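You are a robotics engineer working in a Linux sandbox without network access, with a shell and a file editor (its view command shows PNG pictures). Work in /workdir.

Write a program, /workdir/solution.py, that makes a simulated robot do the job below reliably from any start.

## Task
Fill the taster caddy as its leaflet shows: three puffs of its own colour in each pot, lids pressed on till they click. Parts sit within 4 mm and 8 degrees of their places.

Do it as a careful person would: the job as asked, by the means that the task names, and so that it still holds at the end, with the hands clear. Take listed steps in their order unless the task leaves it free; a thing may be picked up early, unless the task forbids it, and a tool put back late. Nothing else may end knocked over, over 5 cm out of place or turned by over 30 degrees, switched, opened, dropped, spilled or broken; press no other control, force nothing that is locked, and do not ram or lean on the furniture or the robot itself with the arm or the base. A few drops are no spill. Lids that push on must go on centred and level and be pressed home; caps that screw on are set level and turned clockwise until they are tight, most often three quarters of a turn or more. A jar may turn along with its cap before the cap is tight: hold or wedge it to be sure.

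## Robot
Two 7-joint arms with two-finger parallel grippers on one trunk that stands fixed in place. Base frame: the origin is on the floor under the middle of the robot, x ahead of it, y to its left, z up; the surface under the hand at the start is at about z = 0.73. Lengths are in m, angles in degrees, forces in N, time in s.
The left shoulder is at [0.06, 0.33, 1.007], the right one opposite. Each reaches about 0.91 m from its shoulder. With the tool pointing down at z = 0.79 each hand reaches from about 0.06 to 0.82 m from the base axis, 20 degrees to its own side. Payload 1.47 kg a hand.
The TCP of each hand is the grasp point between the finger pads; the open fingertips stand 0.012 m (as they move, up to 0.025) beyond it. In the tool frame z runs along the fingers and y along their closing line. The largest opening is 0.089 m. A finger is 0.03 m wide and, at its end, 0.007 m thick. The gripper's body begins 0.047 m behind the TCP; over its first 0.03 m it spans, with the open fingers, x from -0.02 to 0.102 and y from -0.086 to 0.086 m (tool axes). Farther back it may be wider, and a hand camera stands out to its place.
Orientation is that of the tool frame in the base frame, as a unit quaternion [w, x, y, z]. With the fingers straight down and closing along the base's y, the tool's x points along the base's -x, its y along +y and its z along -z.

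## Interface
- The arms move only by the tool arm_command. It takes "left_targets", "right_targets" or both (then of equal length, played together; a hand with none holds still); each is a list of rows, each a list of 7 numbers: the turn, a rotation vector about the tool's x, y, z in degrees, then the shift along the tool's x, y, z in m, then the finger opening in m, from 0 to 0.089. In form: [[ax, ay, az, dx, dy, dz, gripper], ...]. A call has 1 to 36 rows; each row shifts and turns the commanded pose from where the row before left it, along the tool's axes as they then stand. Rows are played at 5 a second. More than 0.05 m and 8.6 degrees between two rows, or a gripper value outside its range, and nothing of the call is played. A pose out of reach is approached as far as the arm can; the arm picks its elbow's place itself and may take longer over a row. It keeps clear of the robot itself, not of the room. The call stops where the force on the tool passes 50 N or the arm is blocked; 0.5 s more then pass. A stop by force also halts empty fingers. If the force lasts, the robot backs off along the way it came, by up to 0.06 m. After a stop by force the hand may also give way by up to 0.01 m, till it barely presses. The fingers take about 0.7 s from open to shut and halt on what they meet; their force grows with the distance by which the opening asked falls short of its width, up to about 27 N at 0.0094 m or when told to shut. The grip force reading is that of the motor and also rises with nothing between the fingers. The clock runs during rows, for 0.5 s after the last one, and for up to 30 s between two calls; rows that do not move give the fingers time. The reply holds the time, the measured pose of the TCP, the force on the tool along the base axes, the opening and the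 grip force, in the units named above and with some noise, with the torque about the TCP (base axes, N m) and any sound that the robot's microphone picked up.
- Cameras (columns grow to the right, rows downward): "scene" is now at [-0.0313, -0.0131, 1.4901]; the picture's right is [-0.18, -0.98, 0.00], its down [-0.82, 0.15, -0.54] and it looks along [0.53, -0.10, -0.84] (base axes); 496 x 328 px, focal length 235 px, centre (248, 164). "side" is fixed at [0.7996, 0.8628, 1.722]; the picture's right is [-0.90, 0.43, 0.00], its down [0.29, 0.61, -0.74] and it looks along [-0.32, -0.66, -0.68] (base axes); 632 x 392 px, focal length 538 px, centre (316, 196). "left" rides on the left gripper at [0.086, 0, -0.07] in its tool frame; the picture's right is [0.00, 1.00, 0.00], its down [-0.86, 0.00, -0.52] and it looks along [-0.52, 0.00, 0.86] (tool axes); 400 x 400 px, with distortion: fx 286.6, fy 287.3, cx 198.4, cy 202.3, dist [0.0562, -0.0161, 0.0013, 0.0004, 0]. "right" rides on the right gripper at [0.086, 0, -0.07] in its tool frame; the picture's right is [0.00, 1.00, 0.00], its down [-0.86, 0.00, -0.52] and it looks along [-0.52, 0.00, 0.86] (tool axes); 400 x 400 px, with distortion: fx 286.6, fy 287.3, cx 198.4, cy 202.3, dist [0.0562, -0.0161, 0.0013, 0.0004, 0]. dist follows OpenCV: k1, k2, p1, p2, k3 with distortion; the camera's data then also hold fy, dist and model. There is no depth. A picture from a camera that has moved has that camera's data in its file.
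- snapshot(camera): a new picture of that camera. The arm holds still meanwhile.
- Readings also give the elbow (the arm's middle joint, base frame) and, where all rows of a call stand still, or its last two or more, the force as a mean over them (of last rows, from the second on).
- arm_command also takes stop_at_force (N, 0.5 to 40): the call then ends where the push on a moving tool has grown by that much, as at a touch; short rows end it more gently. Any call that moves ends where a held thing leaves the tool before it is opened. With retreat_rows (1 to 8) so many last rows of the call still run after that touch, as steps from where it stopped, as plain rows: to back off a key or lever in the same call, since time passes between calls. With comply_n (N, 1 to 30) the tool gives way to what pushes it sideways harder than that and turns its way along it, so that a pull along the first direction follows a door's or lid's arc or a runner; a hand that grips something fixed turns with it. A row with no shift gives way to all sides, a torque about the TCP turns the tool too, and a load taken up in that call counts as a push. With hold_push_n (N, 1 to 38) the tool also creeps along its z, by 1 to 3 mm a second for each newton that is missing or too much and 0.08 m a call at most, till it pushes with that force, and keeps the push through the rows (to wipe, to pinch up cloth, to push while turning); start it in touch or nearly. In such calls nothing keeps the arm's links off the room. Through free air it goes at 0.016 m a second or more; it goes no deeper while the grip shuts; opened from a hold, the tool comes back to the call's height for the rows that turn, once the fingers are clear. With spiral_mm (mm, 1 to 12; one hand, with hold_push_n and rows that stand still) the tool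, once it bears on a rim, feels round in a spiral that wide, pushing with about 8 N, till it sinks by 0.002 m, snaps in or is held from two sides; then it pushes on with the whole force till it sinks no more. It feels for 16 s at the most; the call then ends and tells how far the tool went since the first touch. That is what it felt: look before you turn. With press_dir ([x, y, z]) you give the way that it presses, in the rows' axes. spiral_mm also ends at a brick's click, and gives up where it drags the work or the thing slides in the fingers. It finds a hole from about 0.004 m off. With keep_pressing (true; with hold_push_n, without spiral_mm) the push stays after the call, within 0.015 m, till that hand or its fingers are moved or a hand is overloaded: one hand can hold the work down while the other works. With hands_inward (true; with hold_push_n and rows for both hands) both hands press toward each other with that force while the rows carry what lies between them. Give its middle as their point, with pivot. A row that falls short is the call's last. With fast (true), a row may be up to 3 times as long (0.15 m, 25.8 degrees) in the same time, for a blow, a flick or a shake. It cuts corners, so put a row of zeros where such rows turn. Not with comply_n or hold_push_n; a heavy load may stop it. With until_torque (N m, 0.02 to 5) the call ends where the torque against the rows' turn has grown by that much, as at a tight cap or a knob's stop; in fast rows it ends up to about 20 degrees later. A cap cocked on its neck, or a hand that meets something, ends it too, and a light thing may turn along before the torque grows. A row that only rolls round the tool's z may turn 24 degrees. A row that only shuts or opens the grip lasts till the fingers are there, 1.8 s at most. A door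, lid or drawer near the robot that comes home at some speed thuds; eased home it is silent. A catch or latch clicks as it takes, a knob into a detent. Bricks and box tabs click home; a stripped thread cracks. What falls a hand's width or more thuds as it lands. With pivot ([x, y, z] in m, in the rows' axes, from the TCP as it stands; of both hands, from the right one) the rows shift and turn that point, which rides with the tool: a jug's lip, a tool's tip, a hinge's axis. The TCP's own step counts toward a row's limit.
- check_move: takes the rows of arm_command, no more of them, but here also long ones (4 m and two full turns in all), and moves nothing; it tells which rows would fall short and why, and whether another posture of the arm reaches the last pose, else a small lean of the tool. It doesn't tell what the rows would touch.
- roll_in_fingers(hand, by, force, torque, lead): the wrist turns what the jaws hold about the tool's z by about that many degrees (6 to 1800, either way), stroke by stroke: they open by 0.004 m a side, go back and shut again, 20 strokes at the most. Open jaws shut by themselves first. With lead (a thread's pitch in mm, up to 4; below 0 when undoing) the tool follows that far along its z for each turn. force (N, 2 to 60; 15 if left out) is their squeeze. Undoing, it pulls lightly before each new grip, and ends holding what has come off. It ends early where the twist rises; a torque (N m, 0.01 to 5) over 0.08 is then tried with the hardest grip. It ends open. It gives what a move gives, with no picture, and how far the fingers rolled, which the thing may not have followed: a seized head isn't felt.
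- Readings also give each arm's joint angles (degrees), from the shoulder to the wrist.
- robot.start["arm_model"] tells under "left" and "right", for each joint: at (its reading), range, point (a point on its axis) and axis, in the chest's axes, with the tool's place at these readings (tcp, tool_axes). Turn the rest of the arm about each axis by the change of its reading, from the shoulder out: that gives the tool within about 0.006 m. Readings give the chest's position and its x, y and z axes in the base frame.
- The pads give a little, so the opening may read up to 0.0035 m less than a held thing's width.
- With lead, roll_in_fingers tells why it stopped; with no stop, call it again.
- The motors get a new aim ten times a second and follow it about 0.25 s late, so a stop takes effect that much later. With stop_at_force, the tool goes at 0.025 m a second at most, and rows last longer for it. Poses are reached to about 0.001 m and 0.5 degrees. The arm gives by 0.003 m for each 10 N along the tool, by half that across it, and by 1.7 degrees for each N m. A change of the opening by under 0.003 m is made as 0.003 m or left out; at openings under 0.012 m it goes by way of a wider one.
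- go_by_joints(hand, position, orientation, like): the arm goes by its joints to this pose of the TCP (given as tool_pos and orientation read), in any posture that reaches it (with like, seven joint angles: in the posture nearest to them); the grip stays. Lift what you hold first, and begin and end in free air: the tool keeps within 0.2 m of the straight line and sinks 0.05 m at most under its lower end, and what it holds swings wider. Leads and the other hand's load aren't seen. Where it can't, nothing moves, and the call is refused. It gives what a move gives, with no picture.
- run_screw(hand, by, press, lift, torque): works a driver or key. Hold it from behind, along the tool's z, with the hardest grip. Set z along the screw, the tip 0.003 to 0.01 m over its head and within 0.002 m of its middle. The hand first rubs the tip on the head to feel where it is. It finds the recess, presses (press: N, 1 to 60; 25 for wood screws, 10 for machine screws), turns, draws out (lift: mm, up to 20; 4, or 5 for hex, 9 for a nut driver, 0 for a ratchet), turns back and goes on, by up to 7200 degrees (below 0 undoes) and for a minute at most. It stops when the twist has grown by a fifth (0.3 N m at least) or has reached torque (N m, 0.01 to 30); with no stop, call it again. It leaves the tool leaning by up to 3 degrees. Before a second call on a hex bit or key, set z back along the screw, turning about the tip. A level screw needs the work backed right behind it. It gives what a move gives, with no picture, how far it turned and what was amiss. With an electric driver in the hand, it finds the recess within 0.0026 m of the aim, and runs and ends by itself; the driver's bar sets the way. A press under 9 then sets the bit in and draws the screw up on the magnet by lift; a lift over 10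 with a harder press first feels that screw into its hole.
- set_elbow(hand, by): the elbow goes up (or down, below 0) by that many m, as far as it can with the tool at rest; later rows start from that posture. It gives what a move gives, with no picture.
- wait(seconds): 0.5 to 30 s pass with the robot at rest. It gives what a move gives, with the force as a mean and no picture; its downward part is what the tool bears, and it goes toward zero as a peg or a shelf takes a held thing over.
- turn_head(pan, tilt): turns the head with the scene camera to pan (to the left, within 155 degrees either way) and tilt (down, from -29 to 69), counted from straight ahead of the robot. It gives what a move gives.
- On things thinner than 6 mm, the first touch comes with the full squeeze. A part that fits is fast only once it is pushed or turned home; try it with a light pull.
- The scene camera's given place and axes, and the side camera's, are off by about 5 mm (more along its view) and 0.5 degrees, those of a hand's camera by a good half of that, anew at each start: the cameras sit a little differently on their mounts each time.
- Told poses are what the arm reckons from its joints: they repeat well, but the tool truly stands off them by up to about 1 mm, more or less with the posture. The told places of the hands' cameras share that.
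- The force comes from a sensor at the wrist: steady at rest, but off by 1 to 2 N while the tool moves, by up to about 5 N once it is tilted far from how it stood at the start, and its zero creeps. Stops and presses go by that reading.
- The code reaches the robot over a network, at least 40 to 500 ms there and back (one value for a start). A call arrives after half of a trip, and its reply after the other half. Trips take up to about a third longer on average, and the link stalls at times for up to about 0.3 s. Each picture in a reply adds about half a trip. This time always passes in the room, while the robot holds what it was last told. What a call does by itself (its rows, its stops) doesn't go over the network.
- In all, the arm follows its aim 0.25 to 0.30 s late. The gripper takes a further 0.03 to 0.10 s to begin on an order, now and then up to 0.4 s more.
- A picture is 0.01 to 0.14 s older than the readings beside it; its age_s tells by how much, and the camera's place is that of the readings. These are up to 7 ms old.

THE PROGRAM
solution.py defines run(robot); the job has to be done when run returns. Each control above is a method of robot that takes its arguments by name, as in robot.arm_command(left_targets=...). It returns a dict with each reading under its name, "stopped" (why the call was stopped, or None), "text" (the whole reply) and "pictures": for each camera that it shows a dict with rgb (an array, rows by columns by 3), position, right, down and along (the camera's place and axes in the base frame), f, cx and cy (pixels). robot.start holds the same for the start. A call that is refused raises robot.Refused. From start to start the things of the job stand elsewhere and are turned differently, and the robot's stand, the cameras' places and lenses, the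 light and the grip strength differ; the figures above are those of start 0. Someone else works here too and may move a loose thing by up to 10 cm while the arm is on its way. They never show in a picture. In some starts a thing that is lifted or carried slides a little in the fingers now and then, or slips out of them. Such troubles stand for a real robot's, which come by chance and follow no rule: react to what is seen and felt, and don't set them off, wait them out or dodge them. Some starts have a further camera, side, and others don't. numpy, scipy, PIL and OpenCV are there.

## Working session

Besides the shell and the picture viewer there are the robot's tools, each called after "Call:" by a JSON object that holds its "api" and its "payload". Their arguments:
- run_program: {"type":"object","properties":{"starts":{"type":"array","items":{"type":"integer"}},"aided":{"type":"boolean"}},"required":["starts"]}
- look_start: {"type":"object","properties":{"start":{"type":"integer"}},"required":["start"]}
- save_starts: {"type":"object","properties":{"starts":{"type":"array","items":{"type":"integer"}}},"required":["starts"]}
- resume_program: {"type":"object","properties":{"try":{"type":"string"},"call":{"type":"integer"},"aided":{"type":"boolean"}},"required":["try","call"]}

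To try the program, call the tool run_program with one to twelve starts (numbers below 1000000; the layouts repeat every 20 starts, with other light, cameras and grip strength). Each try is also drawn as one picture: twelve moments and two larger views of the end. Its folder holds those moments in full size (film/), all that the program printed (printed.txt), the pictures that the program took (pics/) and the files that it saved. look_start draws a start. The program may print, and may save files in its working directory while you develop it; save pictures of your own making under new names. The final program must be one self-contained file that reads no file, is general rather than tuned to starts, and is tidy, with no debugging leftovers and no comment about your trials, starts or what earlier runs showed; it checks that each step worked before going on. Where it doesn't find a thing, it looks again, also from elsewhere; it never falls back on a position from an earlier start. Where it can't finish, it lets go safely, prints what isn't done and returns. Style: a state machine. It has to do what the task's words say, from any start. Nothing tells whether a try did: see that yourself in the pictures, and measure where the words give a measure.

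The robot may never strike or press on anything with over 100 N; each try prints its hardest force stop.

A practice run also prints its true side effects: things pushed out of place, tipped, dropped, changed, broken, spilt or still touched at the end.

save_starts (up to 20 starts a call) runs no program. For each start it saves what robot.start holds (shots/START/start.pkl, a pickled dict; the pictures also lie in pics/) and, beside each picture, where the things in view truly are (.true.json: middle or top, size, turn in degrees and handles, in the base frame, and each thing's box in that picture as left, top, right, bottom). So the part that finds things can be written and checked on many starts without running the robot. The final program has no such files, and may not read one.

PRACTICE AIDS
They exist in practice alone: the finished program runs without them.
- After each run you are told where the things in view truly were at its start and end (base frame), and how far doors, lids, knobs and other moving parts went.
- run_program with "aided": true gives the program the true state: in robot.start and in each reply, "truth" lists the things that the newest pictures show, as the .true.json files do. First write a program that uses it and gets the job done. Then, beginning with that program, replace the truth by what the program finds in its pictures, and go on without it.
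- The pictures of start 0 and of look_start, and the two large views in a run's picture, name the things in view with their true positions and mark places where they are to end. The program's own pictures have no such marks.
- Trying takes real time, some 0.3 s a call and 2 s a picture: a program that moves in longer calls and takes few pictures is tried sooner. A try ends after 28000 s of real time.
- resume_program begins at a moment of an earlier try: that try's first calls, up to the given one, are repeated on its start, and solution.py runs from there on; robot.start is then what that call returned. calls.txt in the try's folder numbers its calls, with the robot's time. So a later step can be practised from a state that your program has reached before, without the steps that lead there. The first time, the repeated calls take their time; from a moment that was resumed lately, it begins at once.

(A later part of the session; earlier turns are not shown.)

```bash
cd /workdir; cat src/1_core.py src/3_plan.py
```

```text
"""Fills the taster caddy: pots into the wells, three puffs into each pot, lids on, sign into the slot.

A pose is [x, y, z, tilt about x, tilt about y, yaw] in metres and degrees. It describes an
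upright frame, for the hands too: z points up along the fingers, x away from the hand's camera.
"""
import copy
import itertools
from dataclasses import dataclass
from enum import Enum, auto

import cv2
import numpy as np
from scipy.spatial.transform import Rotation

TABLE, BOARD = 0.730, 0.738
TRAVEL = 0.865
OPEN = 0.089
CAMERA = np.array([-0.086, 0.0, 0.070])
TOOL_AXES = np.diag([-1.0, 1.0, -1.0])
UP = np.array([0.0, 0.0, 1.0])
COLOURS = ('yellow', 'red', 'green')


# ---------------------------------------------------------------- geometry

def make_pose(at, yaw=0.0, tilt=(0.0, 0.0)):
    return np.array([*at, *tilt, yaw], float)


def frame(pose):
    return cv2.Rodrigues(np.radians([pose[3], pose[4], 0.0]))[0] @ cv2.Rodrigues(np.radians(pose[5]) * UP)[0]


def to_world(pose, points):
    return np.asarray(points) @ frame(pose).T + pose[:3]


def to_local(pose, points):
    return (np.asarray(points) - pose[:3]) @ frame(pose)


def wrap(angle):
    return (angle + 180.0) % 360.0 - 180.0


def bearing(vector):
    return np.degrees(np.arctan2(vector[1], vector[0]))


def toward(angle):
    return np.array([np.cos(np.radians(angle)), np.sin(np.radians(angle)), 0.0])


def tilt_of(axis):
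    """The tilt that turns the vertical into this axis."""
    level = np.hypot(axis[0], axis[1])
    return np.degrees(np.arctan2(level, axis[2])) * np.array([-axis[1], axis[0]]) / max(level, 1e-9)


def pose_of(at, axes, near_yaw=0.0):
    pose = make_pose(at, 0.0, tilt_of(axes[:, 2]))
    pose[5] = near_yaw + wrap(bearing(frame(pose).T @ axes[:, 0]) - near_yaw)
    return pose


def compose(outer, inner):
    return pose_of(to_world(outer, inner[:3]), frame(outer) @ frame(inner), outer[5] + inner[5])


def relative(outer, pose):
    """The pose as seen from the frame of another."""
    return pose_of(to_local(outer, pose[:3]), frame(outer).T @ frame(pose), pose[5] - outer[5])


def leaning(at, yaw, lean):
    """A hand pose whose fingers point ahead, away from the camera, by this angle."""
    return make_pose(at, yaw, -lean * toward(yaw + 90)[:2])


def shifted(pose, by):
    return np.r_[pose[:3] + by, pose[3:]]


def at_height(pose, z):
    return np.r_[pose[:2], z, pose[3:]]


def with_yaw(pose, yaw):
    return np.r_[pose[:5], yaw]


def slope(pose):
    return np.hypot(pose[3], pose[4])


def gap(a, b):
    return np.hypot(a[0] - b[0], a[1] - b[1])


def circle(radius, height, count=48):
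    angle = np.linspace(0, 2 * np.pi, count, endpoint=False)
    return np.c_[radius * np.cos(angle), radius * np.sin(angle), np.full(count, height)]


def lathe(*profile):
    return np.vstack([circle(radius, height) for radius, height in profile])


def grid(xs, ys, zs):
    return np.array(list(itertools.product(xs, ys, zs)), float)


def finger_reach(opening):
    """How far the fingertips stand beyond the grasp point: the links swing as the jaws close."""
    return np.sqrt(0.055 ** 2 - (opening / 2 - 0.009) ** 2) - 0.0298


def finger_parts(opening, side):
    """One finger as convex pieces in the hand's frame: tip, blade and link."""
    pieces = ([(0.015, 0.007, 0.000), (0.015, 0.007, 0.018)],
              [(0.015, 0.012, 0.018), (0.015, 0.013, 0.035)],
              [(0.018, 0.018, 0.035), (0.018, 0.029, 0.046), (0.018, 0.042, 0.056), (0.018, 0.042, 0.075)])
    return [np.vstack([grid(np.linspace(-half, half, 9), side * (opening / 2 + np.linspace(0, thick, 3)),
                            [height - finger_reach(opening)]) for half, thick, height in piece])
            for piece in pieces]


def hand_points(opening):
    fingers = finger_parts(opening, 1) + finger_parts(opening, -1)
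    camera = grid(np.linspace(-0.102, -0.04, 6), np.linspace(-0.024, 0.024, 5), [0.050])
    body = grid(np.linspace(-0.04, 0.04, 5), np.linspace(-0.065, 0.065, 9), [0.077])
    return np.vstack(fingers + [camera, body])


# ---------------------------------------------------------------- cameras

class View:
    """One picture with its camera model."""

    def __init__(self, picture, mount=np.zeros(6), white=np.ones(3)):
        self.raw = picture['rgb'].astype(np.float32)
        self.told_at = np.array(picture['position'], float)
        self.told_axes = Rotation.from_matrix(
            np.array([picture['right'], picture['down'], picture['along']], float).T).as_matrix()
        self.focal = np.array([picture['f'], picture.get('fy', picture['f'])], float)
        self.centre = np.array([picture['cx'], picture['cy']], float)
        self.dist = np.array(picture.get('dist', np.zeros(5)), float)
        self.free = np.ones(self.raw.shape[:2], np.float32)
        self.remount(mount)
        self.balance(white)

    def remount(self, mount):
        self.at = self.told_at + self.told_axes @ mount[:3]
        self.axes = self.told_axes @ Rotation.from_rotvec(np.radians(mount[3:])).as_matrix()

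    def balance(self, white):
        self.rgb = self.raw / white.astype(np.float32)
        self.masks = {}

    def without(self, bodies, margin=4):
        """The same view, with the pixels behind these convex bodies marked as telling nothing."""
        view = copy.copy(self)
        view.free = self.free.copy()
        for points in bodies:
            ahead = points[(points - self.at) @ self.axes[:, 2] > 0.015]
            if len(ahead) > 2:
                hull = cv2.convexHull(self.project(ahead).round().astype(np.int32))
                cv2.fillConvexPoly(view.free, hull, 0)
                cv2.polylines(view.free, [hull], True, 0, 2 * margin)
        return view

    def seen_from(self, pose):
        """The same view, in the frame of this pose."""
        view = copy.copy(self)
        view.at, view.axes = to_local(pose, self.at), frame(pose).T @ self.axes
        return view

    def project(self, points):
        local = (np.asarray(points) - self.at) @ self.axes
        flat = np.clip(local[..., :2] / np.maximum(local[..., 2:], 1e-3), -50, 50)
        x, y = flat[..., 0], flat[..., 1]
        k1, k2, p1, p2, k3 = self.dist
        r2 = np.minimum(x * x + y * y, 1.3)
        radial = 1 + r2 * (k1 + r2 * (k2 + r2 * k3))
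        bent = np.stack([x * radial + 2 * p1 * x * y + p2 * (r2 + 2 * x * x),
                         y * radial + 2 * p2 * x * y + p1 * (r2 + 2 * y * y)], -1)
        return bent * self.focal + self.centre

    def ground(self, pixels, z):
        """Where the rays of these pixels meet the level z."""
        bent = (np.asarray(pixels, float).reshape(-1, 1, 2) - self.centre) / self.focal
        flat = cv2.undistortPoints(bent, np.eye(3), self.dist).reshape(-1, 2)
        rays = np.c_[flat, np.ones(len(flat))] @ self.axes.T
        return self.at + rays * (z - self.at[2]) / np.minimum(rays[:, 2:], -1e-3)

    def scale(self, point):
        """Pixels per metre at a point."""
        return self.focal[0] / max((point[:3] - self.at) @ self.axes[:, 2], 1e-3)


# ---------------------------------------------------------------- hands

class Hand:
    """One arm with its gripper and camera. Every move is planned from the measured pose."""

    def __init__(self, robot, side):
        self.robot, self.side = robot, side
        self.outward = 1 if side == 'left' else -1
        self.shoulder = np.array(robot.start['chest position']) + [0.06, 0.33 * self.outward, 0.0]
        self.mount, self.white = np.zeros(6), np.ones(3)
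        self.pose, self.grip, self.heard, self.refused = np.zeros(6), OPEN, '', []
        self.read(robot.start)

    def read(self, reply):
        w, x, y, z = self.orientation = reply[self.side + '_orientation']
        axes = Rotation.from_quat([x, y, z, w]).as_matrix() @ TOOL_AXES
        at = np.array(reply[self.side + '_tool_pos'], float)
        self.joints = reply[self.side + '_joint angles']
        self.pose = pose_of(at, axes, bearing(at - self.shoulder) + self.outward * (175 + self.joints[6]))
        self.force = np.array(reply[self.side + '_wrist_force'], float)
        self.width = reply[self.side + '_gripper_width']
        self.squeeze = reply[self.side + '_finger_force']
        self.heard += str(reply.get('heard') or '')

    def stretch(self, pose):
        """How much of the arm's length a pose takes; over 1 is out of reach."""
        axis = frame(pose)[:, 2]
        wrist = pose[:3] + 0.247 * axis - self.shoulder
        back = wrist - axis * (wrist @ axis)
        return np.linalg.norm(wrist - 0.076 * back / np.linalg.norm(back)) / 0.635

    def wound(self, pose):
        """The same pose with its yaw counted as the wrist has to turn for it."""
        heading = bearing(pose[:3] - self.shoulder)
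        return with_yaw(pose, heading + self.outward * (self.outward * (pose[5] - heading) % 360))

    def reaches(self, pose):
        pose = self.wound(pose)
        turn = abs(pose[5] - bearing(pose[:3] - self.shoulder))
        tried = any(np.all(np.abs(pose - other) < [0.02, 0.02, 0.06, 5, 5, 25]) for other in self.refused)
        return 10 < turn < 320 and 0.22 < self.stretch(pose) < 1 and not tried

    def drawn_in(self, pose):
        """The pose, moved toward the shoulder till the arm is long enough for it."""
        while self.stretch(pose) > 1.005:
            pose = shifted(pose, 0.002 * toward(bearing(self.shoulder - pose[:3])))
        return pose

    def row(self, start, goal):
        before, after = frame(start) @ TOOL_AXES, frame(goal) @ TOOL_AXES
        spin = np.degrees(Rotation.from_matrix(before.T @ after).as_rotvec())
        return [float(v) for v in (*spin, *(goal[:3] - start[:3]) @ before, self.grip)]

    def rows(self, path, step, turn=8.0):
        poses = [self.pose]
        for goal in path:
            change = goal - poses[-1]
            count = max(1, np.linalg.norm(change[:3]) / step, (slope(change) + abs(change[5])) / turn)
            poses += list(np.linspace(poses[-1], goal, int(np.ceil(count)) + 1)[1:])
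        return [self.row(start, goal) for start, goal in zip(poses, poses[1:])]

    def play(self, rows, **options):
        """Plays rows and returns why they were stopped, or None."""
        for first in range(0, len(rows), 36):
            reply = self.robot.arm_command(**{self.side + '_targets': rows[first:first + 36]}, **options)
            self.read(reply)
            if reply['stopped']:
                return reply['stopped']
        return None

    def can_follow(self, path):
        rows = self.rows(path, 1.0, 60.0)
        return 'fall short' not in self.robot.check_move(**{self.side + '_targets': rows})['text']

    def rest(self, count):
        return [[0.0] * 6 + [self.grip]] * count

    def move(self, *path, step=0.045, rest=0, **options):
        return self.play(self.rows(path, step) + self.rest(rest), **options)

    def lift_elbow(self):
        """Brings back up an elbow that has swung out, where the joints soon meet their limits."""
        if min(abs(self.joints[1]), abs(self.joints[2])) > 45:
            self.read(self.robot.set_elbow(hand=self.side, by=0.3))

    def unwind(self):
        """Takes the arm by its joints to the plainest posture for the pose it is in."""
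        like = [0.0, -30.0, 0.0, self.joints[3], 0.0, 75.0, self.joints[6]]
        position = self.pose[:3].tolist()
        self.read(self.robot.go_by_joints(hand=self.side, position=position, orientation=self.orientation, like=like))
        self.refused = []

    def nudge(self, by):
        self.move(shifted(self.pose, by), step=0.02)

    def settle(self, pose):
        """Moves to a pose close by and takes out what error is left."""
        self.move(pose, step=0.02)
        for _ in range(3):
            if np.linalg.norm(pose[:3] - self.pose[:3]) > 0.0004:
                self.nudge(pose[:3] - self.pose[:3])

    def feel(self, pose, step=0.0015, force=3.0):
        """Moves gently to a pose, or till something is touched. Gives the distance that is left."""
        self.move(pose, step=step, stop_at_force=force)
        return np.linalg.norm(pose[:3] - self.pose[:3])

        """Moves the fingers and waits till they are there or have halted."""
        self.grip = float(opening)
        for wait in range(3):
            before = self.width
            self.play(self.rest(2))
            if abs(self.width - self.grip) < 0.001 or (wait and abs(self.width - before) < 0.001):
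                return

    def holds(self):
        return self.width > 0.0015 and self.squeeze > 1.6

    def look(self):
        view = View(self.robot.snapshot(camera=self.side)['pictures'][self.side], self.mount, self.white)
        return view.without([to_world(self.pose, piece) for side in (1, -1) for piece in finger_parts(self.width, side)])


def viewpoint(target, yaw, slant, distance, off_axis=31.0):
    """The hand pose whose camera sees a point along this yaw, at this angle from the vertical."""
    eye = target[:3] + distance * (np.cos(np.radians(slant)) * UP - np.sin(np.radians(slant)) * toward(yaw))
    pose = leaning(eye, yaw, slant - off_axis)
    return shifted(pose, -frame(pose) @ CAMERA)


# ---------------------------------------------------------------- the bench

BOARD_SIZE = ((-0.1835, 0.146), (-0.429, 0.42))
WORKSPACE = ((-0.245, 0.19), (-0.53, 0.48))
NEIGHBOUR = ((0.03, 1), (-1, -0.49), 0.85)
SLOT = 0.056
PUFF_CIRCLE = 0.0103


def tube(at, inner, outer, top):
    """An upright tube on the bench, as a function that gives the distances of points from it."""
    def distance(points):
        radius = np.hypot(points[:, 0] - at[0], points[:, 1] - at[1])
        return np.maximum(np.maximum(inner - radius, radius - outer), points[:, 2] - top)
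    return distance


def block(pose, xs, ys, top):
    """An upright block on the bench, in the same form."""
    axes = frame(make_pose(pose[:3], pose[5]))

    def distance(points):
        x, y, _ = ((points - pose[:3]) @ axes).T
        return np.max([xs[0] - x, x - xs[1], ys[0] - y, y - ys[1], points[:, 2] - top], 0)
    return distance


def ramp(pose, half):
    """All that lies under and behind the leaning leaflet, in the same form."""
    def distance(points):
        x, y, z = to_local(pose, points).T
        return np.maximum(z * np.sin(LEAFLET_LEAN) - x * np.cos(LEAFLET_LEAN), np.abs(y) - half) - 0.012
    return distance


def solid_of(part):
    points, at = part.points(), part.pose
    if not part.is_round():
        x, y, _ = to_local(make_pose(at[:3], at[5]), points).T
        return block(at, (x.min() - 0.002, x.max() + 0.002), (y.min(), y.max()), points[:, 2].max())
    return tube(at, -1, np.hypot(*(points - at[:3])[:, :2].T).max(), points[:, 2].max())


def clearance(points, solids):
    return min(solid(points).min() for solid in solids)


def grip_at(kind, yaw, pitch=0.0):
    """The pose of a hand that holds such a part from its top, in the part's frame."""
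    pose = leaning(kind.half * UP, yaw, pitch)
    return shifted(pose, frame(pose)[:, 2] * (finger_reach(kind.width) - kind.depth))


def corner_grip(kind, pitch):
    """The pose of a leaning hand that holds a low part with the lower corners of its fingertips, in the part's frame."""
    pose, side = leaning(np.zeros(3), 0, pitch), -np.sign(pitch)
    corner = to_world(pose, [0.015 * side, 0, -finger_reach(kind.width)])
    return shifted(pose, [0.006 * side, 0, 0.002 - kind.half] - corner)


def grips(part):
    """The ways to hold a part, the plainest first, as poses of the hand in the part's frame.

    A toppled pot is taken with the hand leaning toward its mouth, so that the wrist can turn it up.
    A fallen sign is taken by two edges; where there is no room under it, the fingertips stop at its face.
    """
    if part.toppled():
        poses = [leaning(-0.004 * UP, 0, way * (slope(part.pose) - lean)) for lean in (27, 18, 9, 0) for way in (1, -1)]
        return [shifted(pose, frame(pose)[:, 2] * (finger_reach(POTS.width) - 0.008)) for pose in poses]
    if part.kind is FLATS:
        ways = [(pitch, 0.0) for pitch in (0, 18, -18, 36, -36, 54, -54, 72, -72)] + [(0, FLATS.depth)]
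        return [shifted(grip_at(FLATS, yaw, pitch), along * toward(yaw) + higher * UP) for pitch, higher in ways
                for along in (0, -0.012, 0.012, -0.024, 0.024) for yaw in (0, 90, -90, 180)]
    yaws = (-90, 90) if part.kind is SIGNS else (0,)
    plain = [grip_at(part.kind, yaw, pitch) for pitch in (0, 6, -6, 12, -12, 18, -18, 24, -24) for yaw in yaws]
    return plain + [corner_grip(LIDS, pitch) for pitch in (-14, 14, -21, -28, -35) if part.kind is LIDS]


def fingertips(pose, width):
    return to_world(pose, [[x, y * (width / 2 + thick), -finger_reach(width)]
                           for x in (-0.015, 0, 0.015) for y in (-1, 1) for thick in (0, 0.011)])


def hands_for(part, pose, hold):
    """The hand poses that bring a part to a pose, given how it sits in the hand; a round one may be turned any way."""
    yaws = range(0, 360, 10) if part.is_round() else (0,)
    return [compose(with_yaw(pose, pose[5] + yaw), relative(hold, np.zeros(6))) for yaw in yaws]


class Bench:
    """What is known of the things on the bench, and the moves that they leave room for."""

    def __init__(self):
        self.board = self.caddy = self.bowl = self.holder = self.leaflet = None
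        self.pots = {colour: Part(POTS, colour) for colour in COLOURS}
        self.puffs = [Part(PUFFS, colour) for colour in COLOURS for _ in range(3)]
        self.lids = [Part(LIDS, colour) for colour in COLOURS]
        self.sign = Part(SIGNS, 'red')
        self.covered = dict.fromkeys(COLOURS, 0)
        self.strays, self.workspace = [], np.array(WORKSPACE)
        self.parts = [*self.pots.values(), *self.puffs, *self.lids, self.sign]

    def known(self, without=None):
        return [part for part in self.parts if part.pose is not None and part is not without]

    def all_known(self):
        """Whether all that stands on the bench has been found."""
        return self.bowl is not None and all(part.pose is not None for part in self.parts if part.kind is not PUFFS)

    def filling(self, colour):
        return [puff for puff in self.puffs if puff.placed and puff.colour == colour]

    def move_caddy(self, pose):
        for part in self.known():
            if part.placed:
                part.pose = compose(pose, relative(self.caddy, part.pose))
        self.caddy = pose

    def widen(self, pose):
        """Lets the workspace take in all places to which a thing may have been moved from this pose."""
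        at = to_local(self.board, pose[:3])[:2]
        self.workspace = np.c_[np.minimum(self.workspace[:, 0], at - 0.13), np.maximum(self.workspace[:, 1], at + 0.13)]

    def within(self, points):
        return (block(self.board, *self.workspace, np.inf)(points) < 0) & (self.behind()(points) > 0)

    def behind(self):
        """The room that the leaflet takes, with a wide margin where it wasn't seen."""
        if self.leaflet is None:
            return ramp(compose(self.board, make_pose([0.18, 0, TABLE - CADDY_FLOOR])), LEAFLET_HALF + 0.09)
        return ramp(compose(self.board, self.leaflet), LEAFLET_HALF)

    def next_door(self, part):
        """The neighbouring work place, except round a part that has come to lie there."""
        place = block(self.board, *NEIGHBOUR)
        if part is None or place(part.pose[None, :3])[0] > 0.03:
            return place
        return lambda points: np.maximum(place(points), -tube(part.pose, -1, 0.09, np.inf)(points))

    def floor(self, points):
        """The height of what the bench offers to stand on under each point."""
        height = np.where(block(self.board, *BOARD_SIZE, np.inf)(points) < 0.003, BOARD, TABLE)
        raised = block(self.caddy, CADDY_SIZE[:2], (-CADDY_SIZE[2], CADDY_SIZE[2]), np.inf)(points) < 0
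        if self.bowl is not None:
            raised |= tube(self.bowl, -1, 0.095, np.inf)(points) < 0
        return np.where(raised, CADDY_FLOOR, height)

    def solids(self, without=None):
        (near, far, half), wall = CADDY_SIZE, CADDY_FLOOR + 0.015
        found = [self.behind(), self.next_door(without),
                 block(self.caddy, (near, near + 0.003), (-half, half), wall),
                 block(self.caddy, (far - 0.003, far), (-half, half), wall),
                 block(self.caddy, (near, far), (half - 0.003, half), wall),
                 block(self.caddy, (near, far), (-half, 0.003 - half), wall),
                 block(self.caddy, (SLOT - 0.006, SLOT + 0.006), (-0.04, 0.04), wall + 0.001)]
        found += [tube(to_world(self.caddy, [0, y, 0]), 0.025, 0.028, CADDY_FLOOR + 0.01) for y in WELLS.values()]
        if self.bowl is not None:
            found += [tube(self.bowl, inner, 0.118, top) for inner, top in ((0.087, 0.752), (0.094, 0.764), (0.102, 0.777))]
        if self.holder is not None:
            found.append(block(self.holder, (-0.015, 0.015), (-0.047, 0.047), BOARD + 0.013))
        found += [tube(pose, -1, 0.009, pose[2] + PUFFS.half) for pose in self.strays]
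        return found + [solid_of(part) for part in self.known(without)]

    def seat(self, part):
        """Where a part is to end."""
        if part.kind is PUFFS:
            return make_pose(self.room_in_pot(part.colour))
        if part.kind is LIDS:
            return make_pose(self.pots[part.colour].pose[:3] + 0.017 * UP, self.caddy[5])
        offset = [0, WELLS[part.colour], 0.0177] if part.kind is POTS else [SLOT, 0, 0.0347]
        return make_pose(to_world(self.caddy, offset), self.caddy[5])

    def room_in_pot(self, colour):
        """The place for the next puff that leaves most room for all three; the leaflet's triangle where it is free."""
        pot, inside = self.pots[colour].pose[:3], [puff.pose for puff in self.filling(colour)]
        places = [pot + PUFF_CIRCLE * toward(self.caddy[5] + way + turn) - 0.006 * UP
                  for turn in range(0, 120, 20) for way in (180, 60, -60)]
        return max(itertools.combinations(places, 3 - len(inside)), key=lambda new: min(
            [0.016] + [gap(*pair) for pair in (*itertools.combinations(new, 2), *itertools.product(new, inside))]))[0]

    def is_seated(self, part):
        if part.kind in (PUFFS, FLATS):
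            return False
        seat = self.seat(part)
        off, lean = {LIDS: (0.002, 5), POTS: (0.0033, 5), SIGNS: (0.0045, 9)}[part.kind]
        return (gap(part.pose, seat) < off and abs(part.pose[2] - seat[2]) < 0.003 and slope(part.pose) < lean
                and (part.kind is not SIGNS or abs(wrap(2 * (part.pose[5] - seat[5]))) < 12))

    def best_stance(self, hand, poses, opening, solids, plenty=0.012):
        """Of these hand poses the one that leaves most room and is easiest to reach, and that room."""
        points, best = hand_points(opening), (-np.inf, -np.inf, None)
        for pose in map(hand.wound, poses):
            if hand.reaches(pose) and hand.reaches(shifted(pose, 0.03 * UP)):
                room = min(clearance(to_world(pose, points), solids), plenty)
                turn = abs(pose[5] - bearing(pose[:3] - hand.shoulder))
                worth = room - 1e-5 * abs(turn - 70) - 1e-4 * slope(pose) - 0.05 * max(hand.stretch(pose) - 0.96, 0)
                best = max(best, (worth, room, pose), key=lambda option: option[0])
        return best[1:]

    def stance_to_place(self, hand, part, hold):
        """The hand pose in which to let the part go, and its room. The fingers stay over the rim of a pot."""
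        seat = self.seat(part)
        poses = hands_for(part, seat, hold)
        if part.kind is PUFFS:
            level = self.pots[part.colour].pose[2] + POTS.half + 0.0012
            poses = [shifted(pose, (level - fingertips(pose, PUFFS.width)[:, 2].min()) * UP) for pose in poses]
        return self.best_stance(hand, poses, part.kind.clear, self.solids(part), 0.008)

    def free_spot(self, part):
        """A place on the bare board near the part, with room all round."""
        spots = to_world(self.board, grid(np.arange(-0.13, 0.1, 0.02), np.arange(-0.37, 0.38, 0.02), [BOARD - CADDY_FLOOR]))
        room = np.min([solid(spots) for solid in self.solids(part)], 0) - (self.floor(spots) > BOARD)
        return spots[np.argmax(np.minimum(room, 0.08) - 0.2 * np.linalg.norm(spots - part.pose[:3], axis=1))]

    def stance_to_right(self, hand, part, hold):
        """The hand pose that holds a fallen part on the bare board, turned so far back that it falls the rest of the way.

        A flat sign is also turned so that the hand can take it by its side edges next.
        """
        spot, poses = self.free_spot(part), []
        for yaw, lean in itertools.product(range(0, 360, 15), range(-54, 37, 6)):
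            pose = leaning(np.zeros(3), yaw, lean)
            held = compose(pose, hold)
            if part.kind is FLATS:
                fit = slope(held) < max(4, slope(hold) - 50) and hand.reaches(make_pose(spot, held[5]))
            else:
                fit = slope(held) < 28 or (slope(hold) > 110 and slope(held) < 105)
            if fit:
                lowest = min(to_world(held, part.kind.body)[:, 2].min(), fingertips(pose, part.kind.width)[:, 2].min())
                poses.append(shifted(pose, spot - [*held[:2], lowest]))
        return self.best_stance(hand, poses, part.kind.clear, self.solids(part))

    def off_floor(self, pose, kind):
        """The grasp pose, drawn back as far as the fingertips need to miss the floor; None if too little is left."""
        tips = fingertips(pose, kind.width)
        back = max(0.0, (self.floor(tips) + 0.0015 - tips[:, 2]).max())
        return shifted(pose, back * frame(pose)[:, 2]) if back < 0.4 * kind.depth else None

    def plan_grasp(self, hands, part):
        """A hand and its pose that take the part with room to spare and can bring it to its place."""
        solids, best = self.solids(part), (0.0, None, None)
        mouth = bearing(frame(part.pose)[:, 2]) if part.toppled() else 0
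        yaws = mouth + np.arange(0, 360, 10) if part.is_round() else (part.pose[5],)
        onward = self.stance_to_right if part.toppled() or part.kind is FLATS else self.stance_to_place
        for grip, hand in itertools.product(grips(part), hands):
            poses = (self.off_floor(compose(with_yaw(part.pose, yaw), grip), part.kind) for yaw in yaws)
            poses = [pose for pose in poses if pose is not None and slope(pose) < 36]
            room, pose = self.best_stance(hand, poses, part.kind.clear, solids)
            if room > best[0] and onward(hand, part, relative(grip, np.zeros(6)))[0] > -0.001:
                best = (room, hand, pose)
            if best[0] > 0.003:
                break
        return best[1:]

    def outlooks(self, hand, part):
        """Hand poses with a free sight of the part, the nearest first; last those from farther off."""
        solids, points, found = self.solids(part), hand_points(hand.width), []
        slant, near = {PUFFS: (35, 0.175), FLATS: (35, 0.21)}.get(part.kind, (48, 0.2))
        yaws = np.arange(0, 360, 15) + (part.pose[5] if part.kind is SIGNS else 0)
        for yaw, distance in itertools.product(yaws, (near, near + 0.07)):
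            pose = hand.wound(viewpoint(part.pose, yaw, slant, distance))
            eye = to_local(part.pose, to_world(pose, CAMERA)) / distance
            facing = {SIGNS: abs(eye[0]) > 0.55, FLATS: abs(eye[2]) > 0.5, POTS: abs(eye[2]) < 0.86}.get(part.kind, True)
            if facing and hand.reaches(pose) and clearance(to_world(pose, points), solids) > 0.012:
                sight = np.linspace(part.pose[:3] + part.kind.half * UP, to_world(pose, CAMERA), 40)[6:]
                found.append(((distance, clearance(sight, solids) < 0.008, abs(pose[5] - hand.pose[5])), pose))
        return [pose for _, pose in sorted(found, key=lambda option: option[0])]

    def route(self, hand, goal, load=None):
        """Up, across and down to the goal, as low as the things on the way allow."""
        points = hand_points(hand.width)
        if load is not None:
            points = np.vstack([points, to_local(hand.pose, load.points())])
        lowest = TRAVEL if load is None else BOARD + (0.028 if self.all_known() else 0.09) - points[:, 2].min()
        solids = self.solids(load)
        for level in np.arange(lowest, 1.03, 0.008):
            ends = [hand.drawn_in(at_height(pose, max(pose[2], level))) for pose in (hand.pose, goal)]
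            count = 2 + int(gap(*ends) / 0.01 + abs(ends[1][5] - ends[0][5]) / 6)
            if clearance(np.vstack([to_world(pose, points) for pose in np.linspace(*ends, count)]), solids) > 0.008:
                break
        return [*ends, goal]
```

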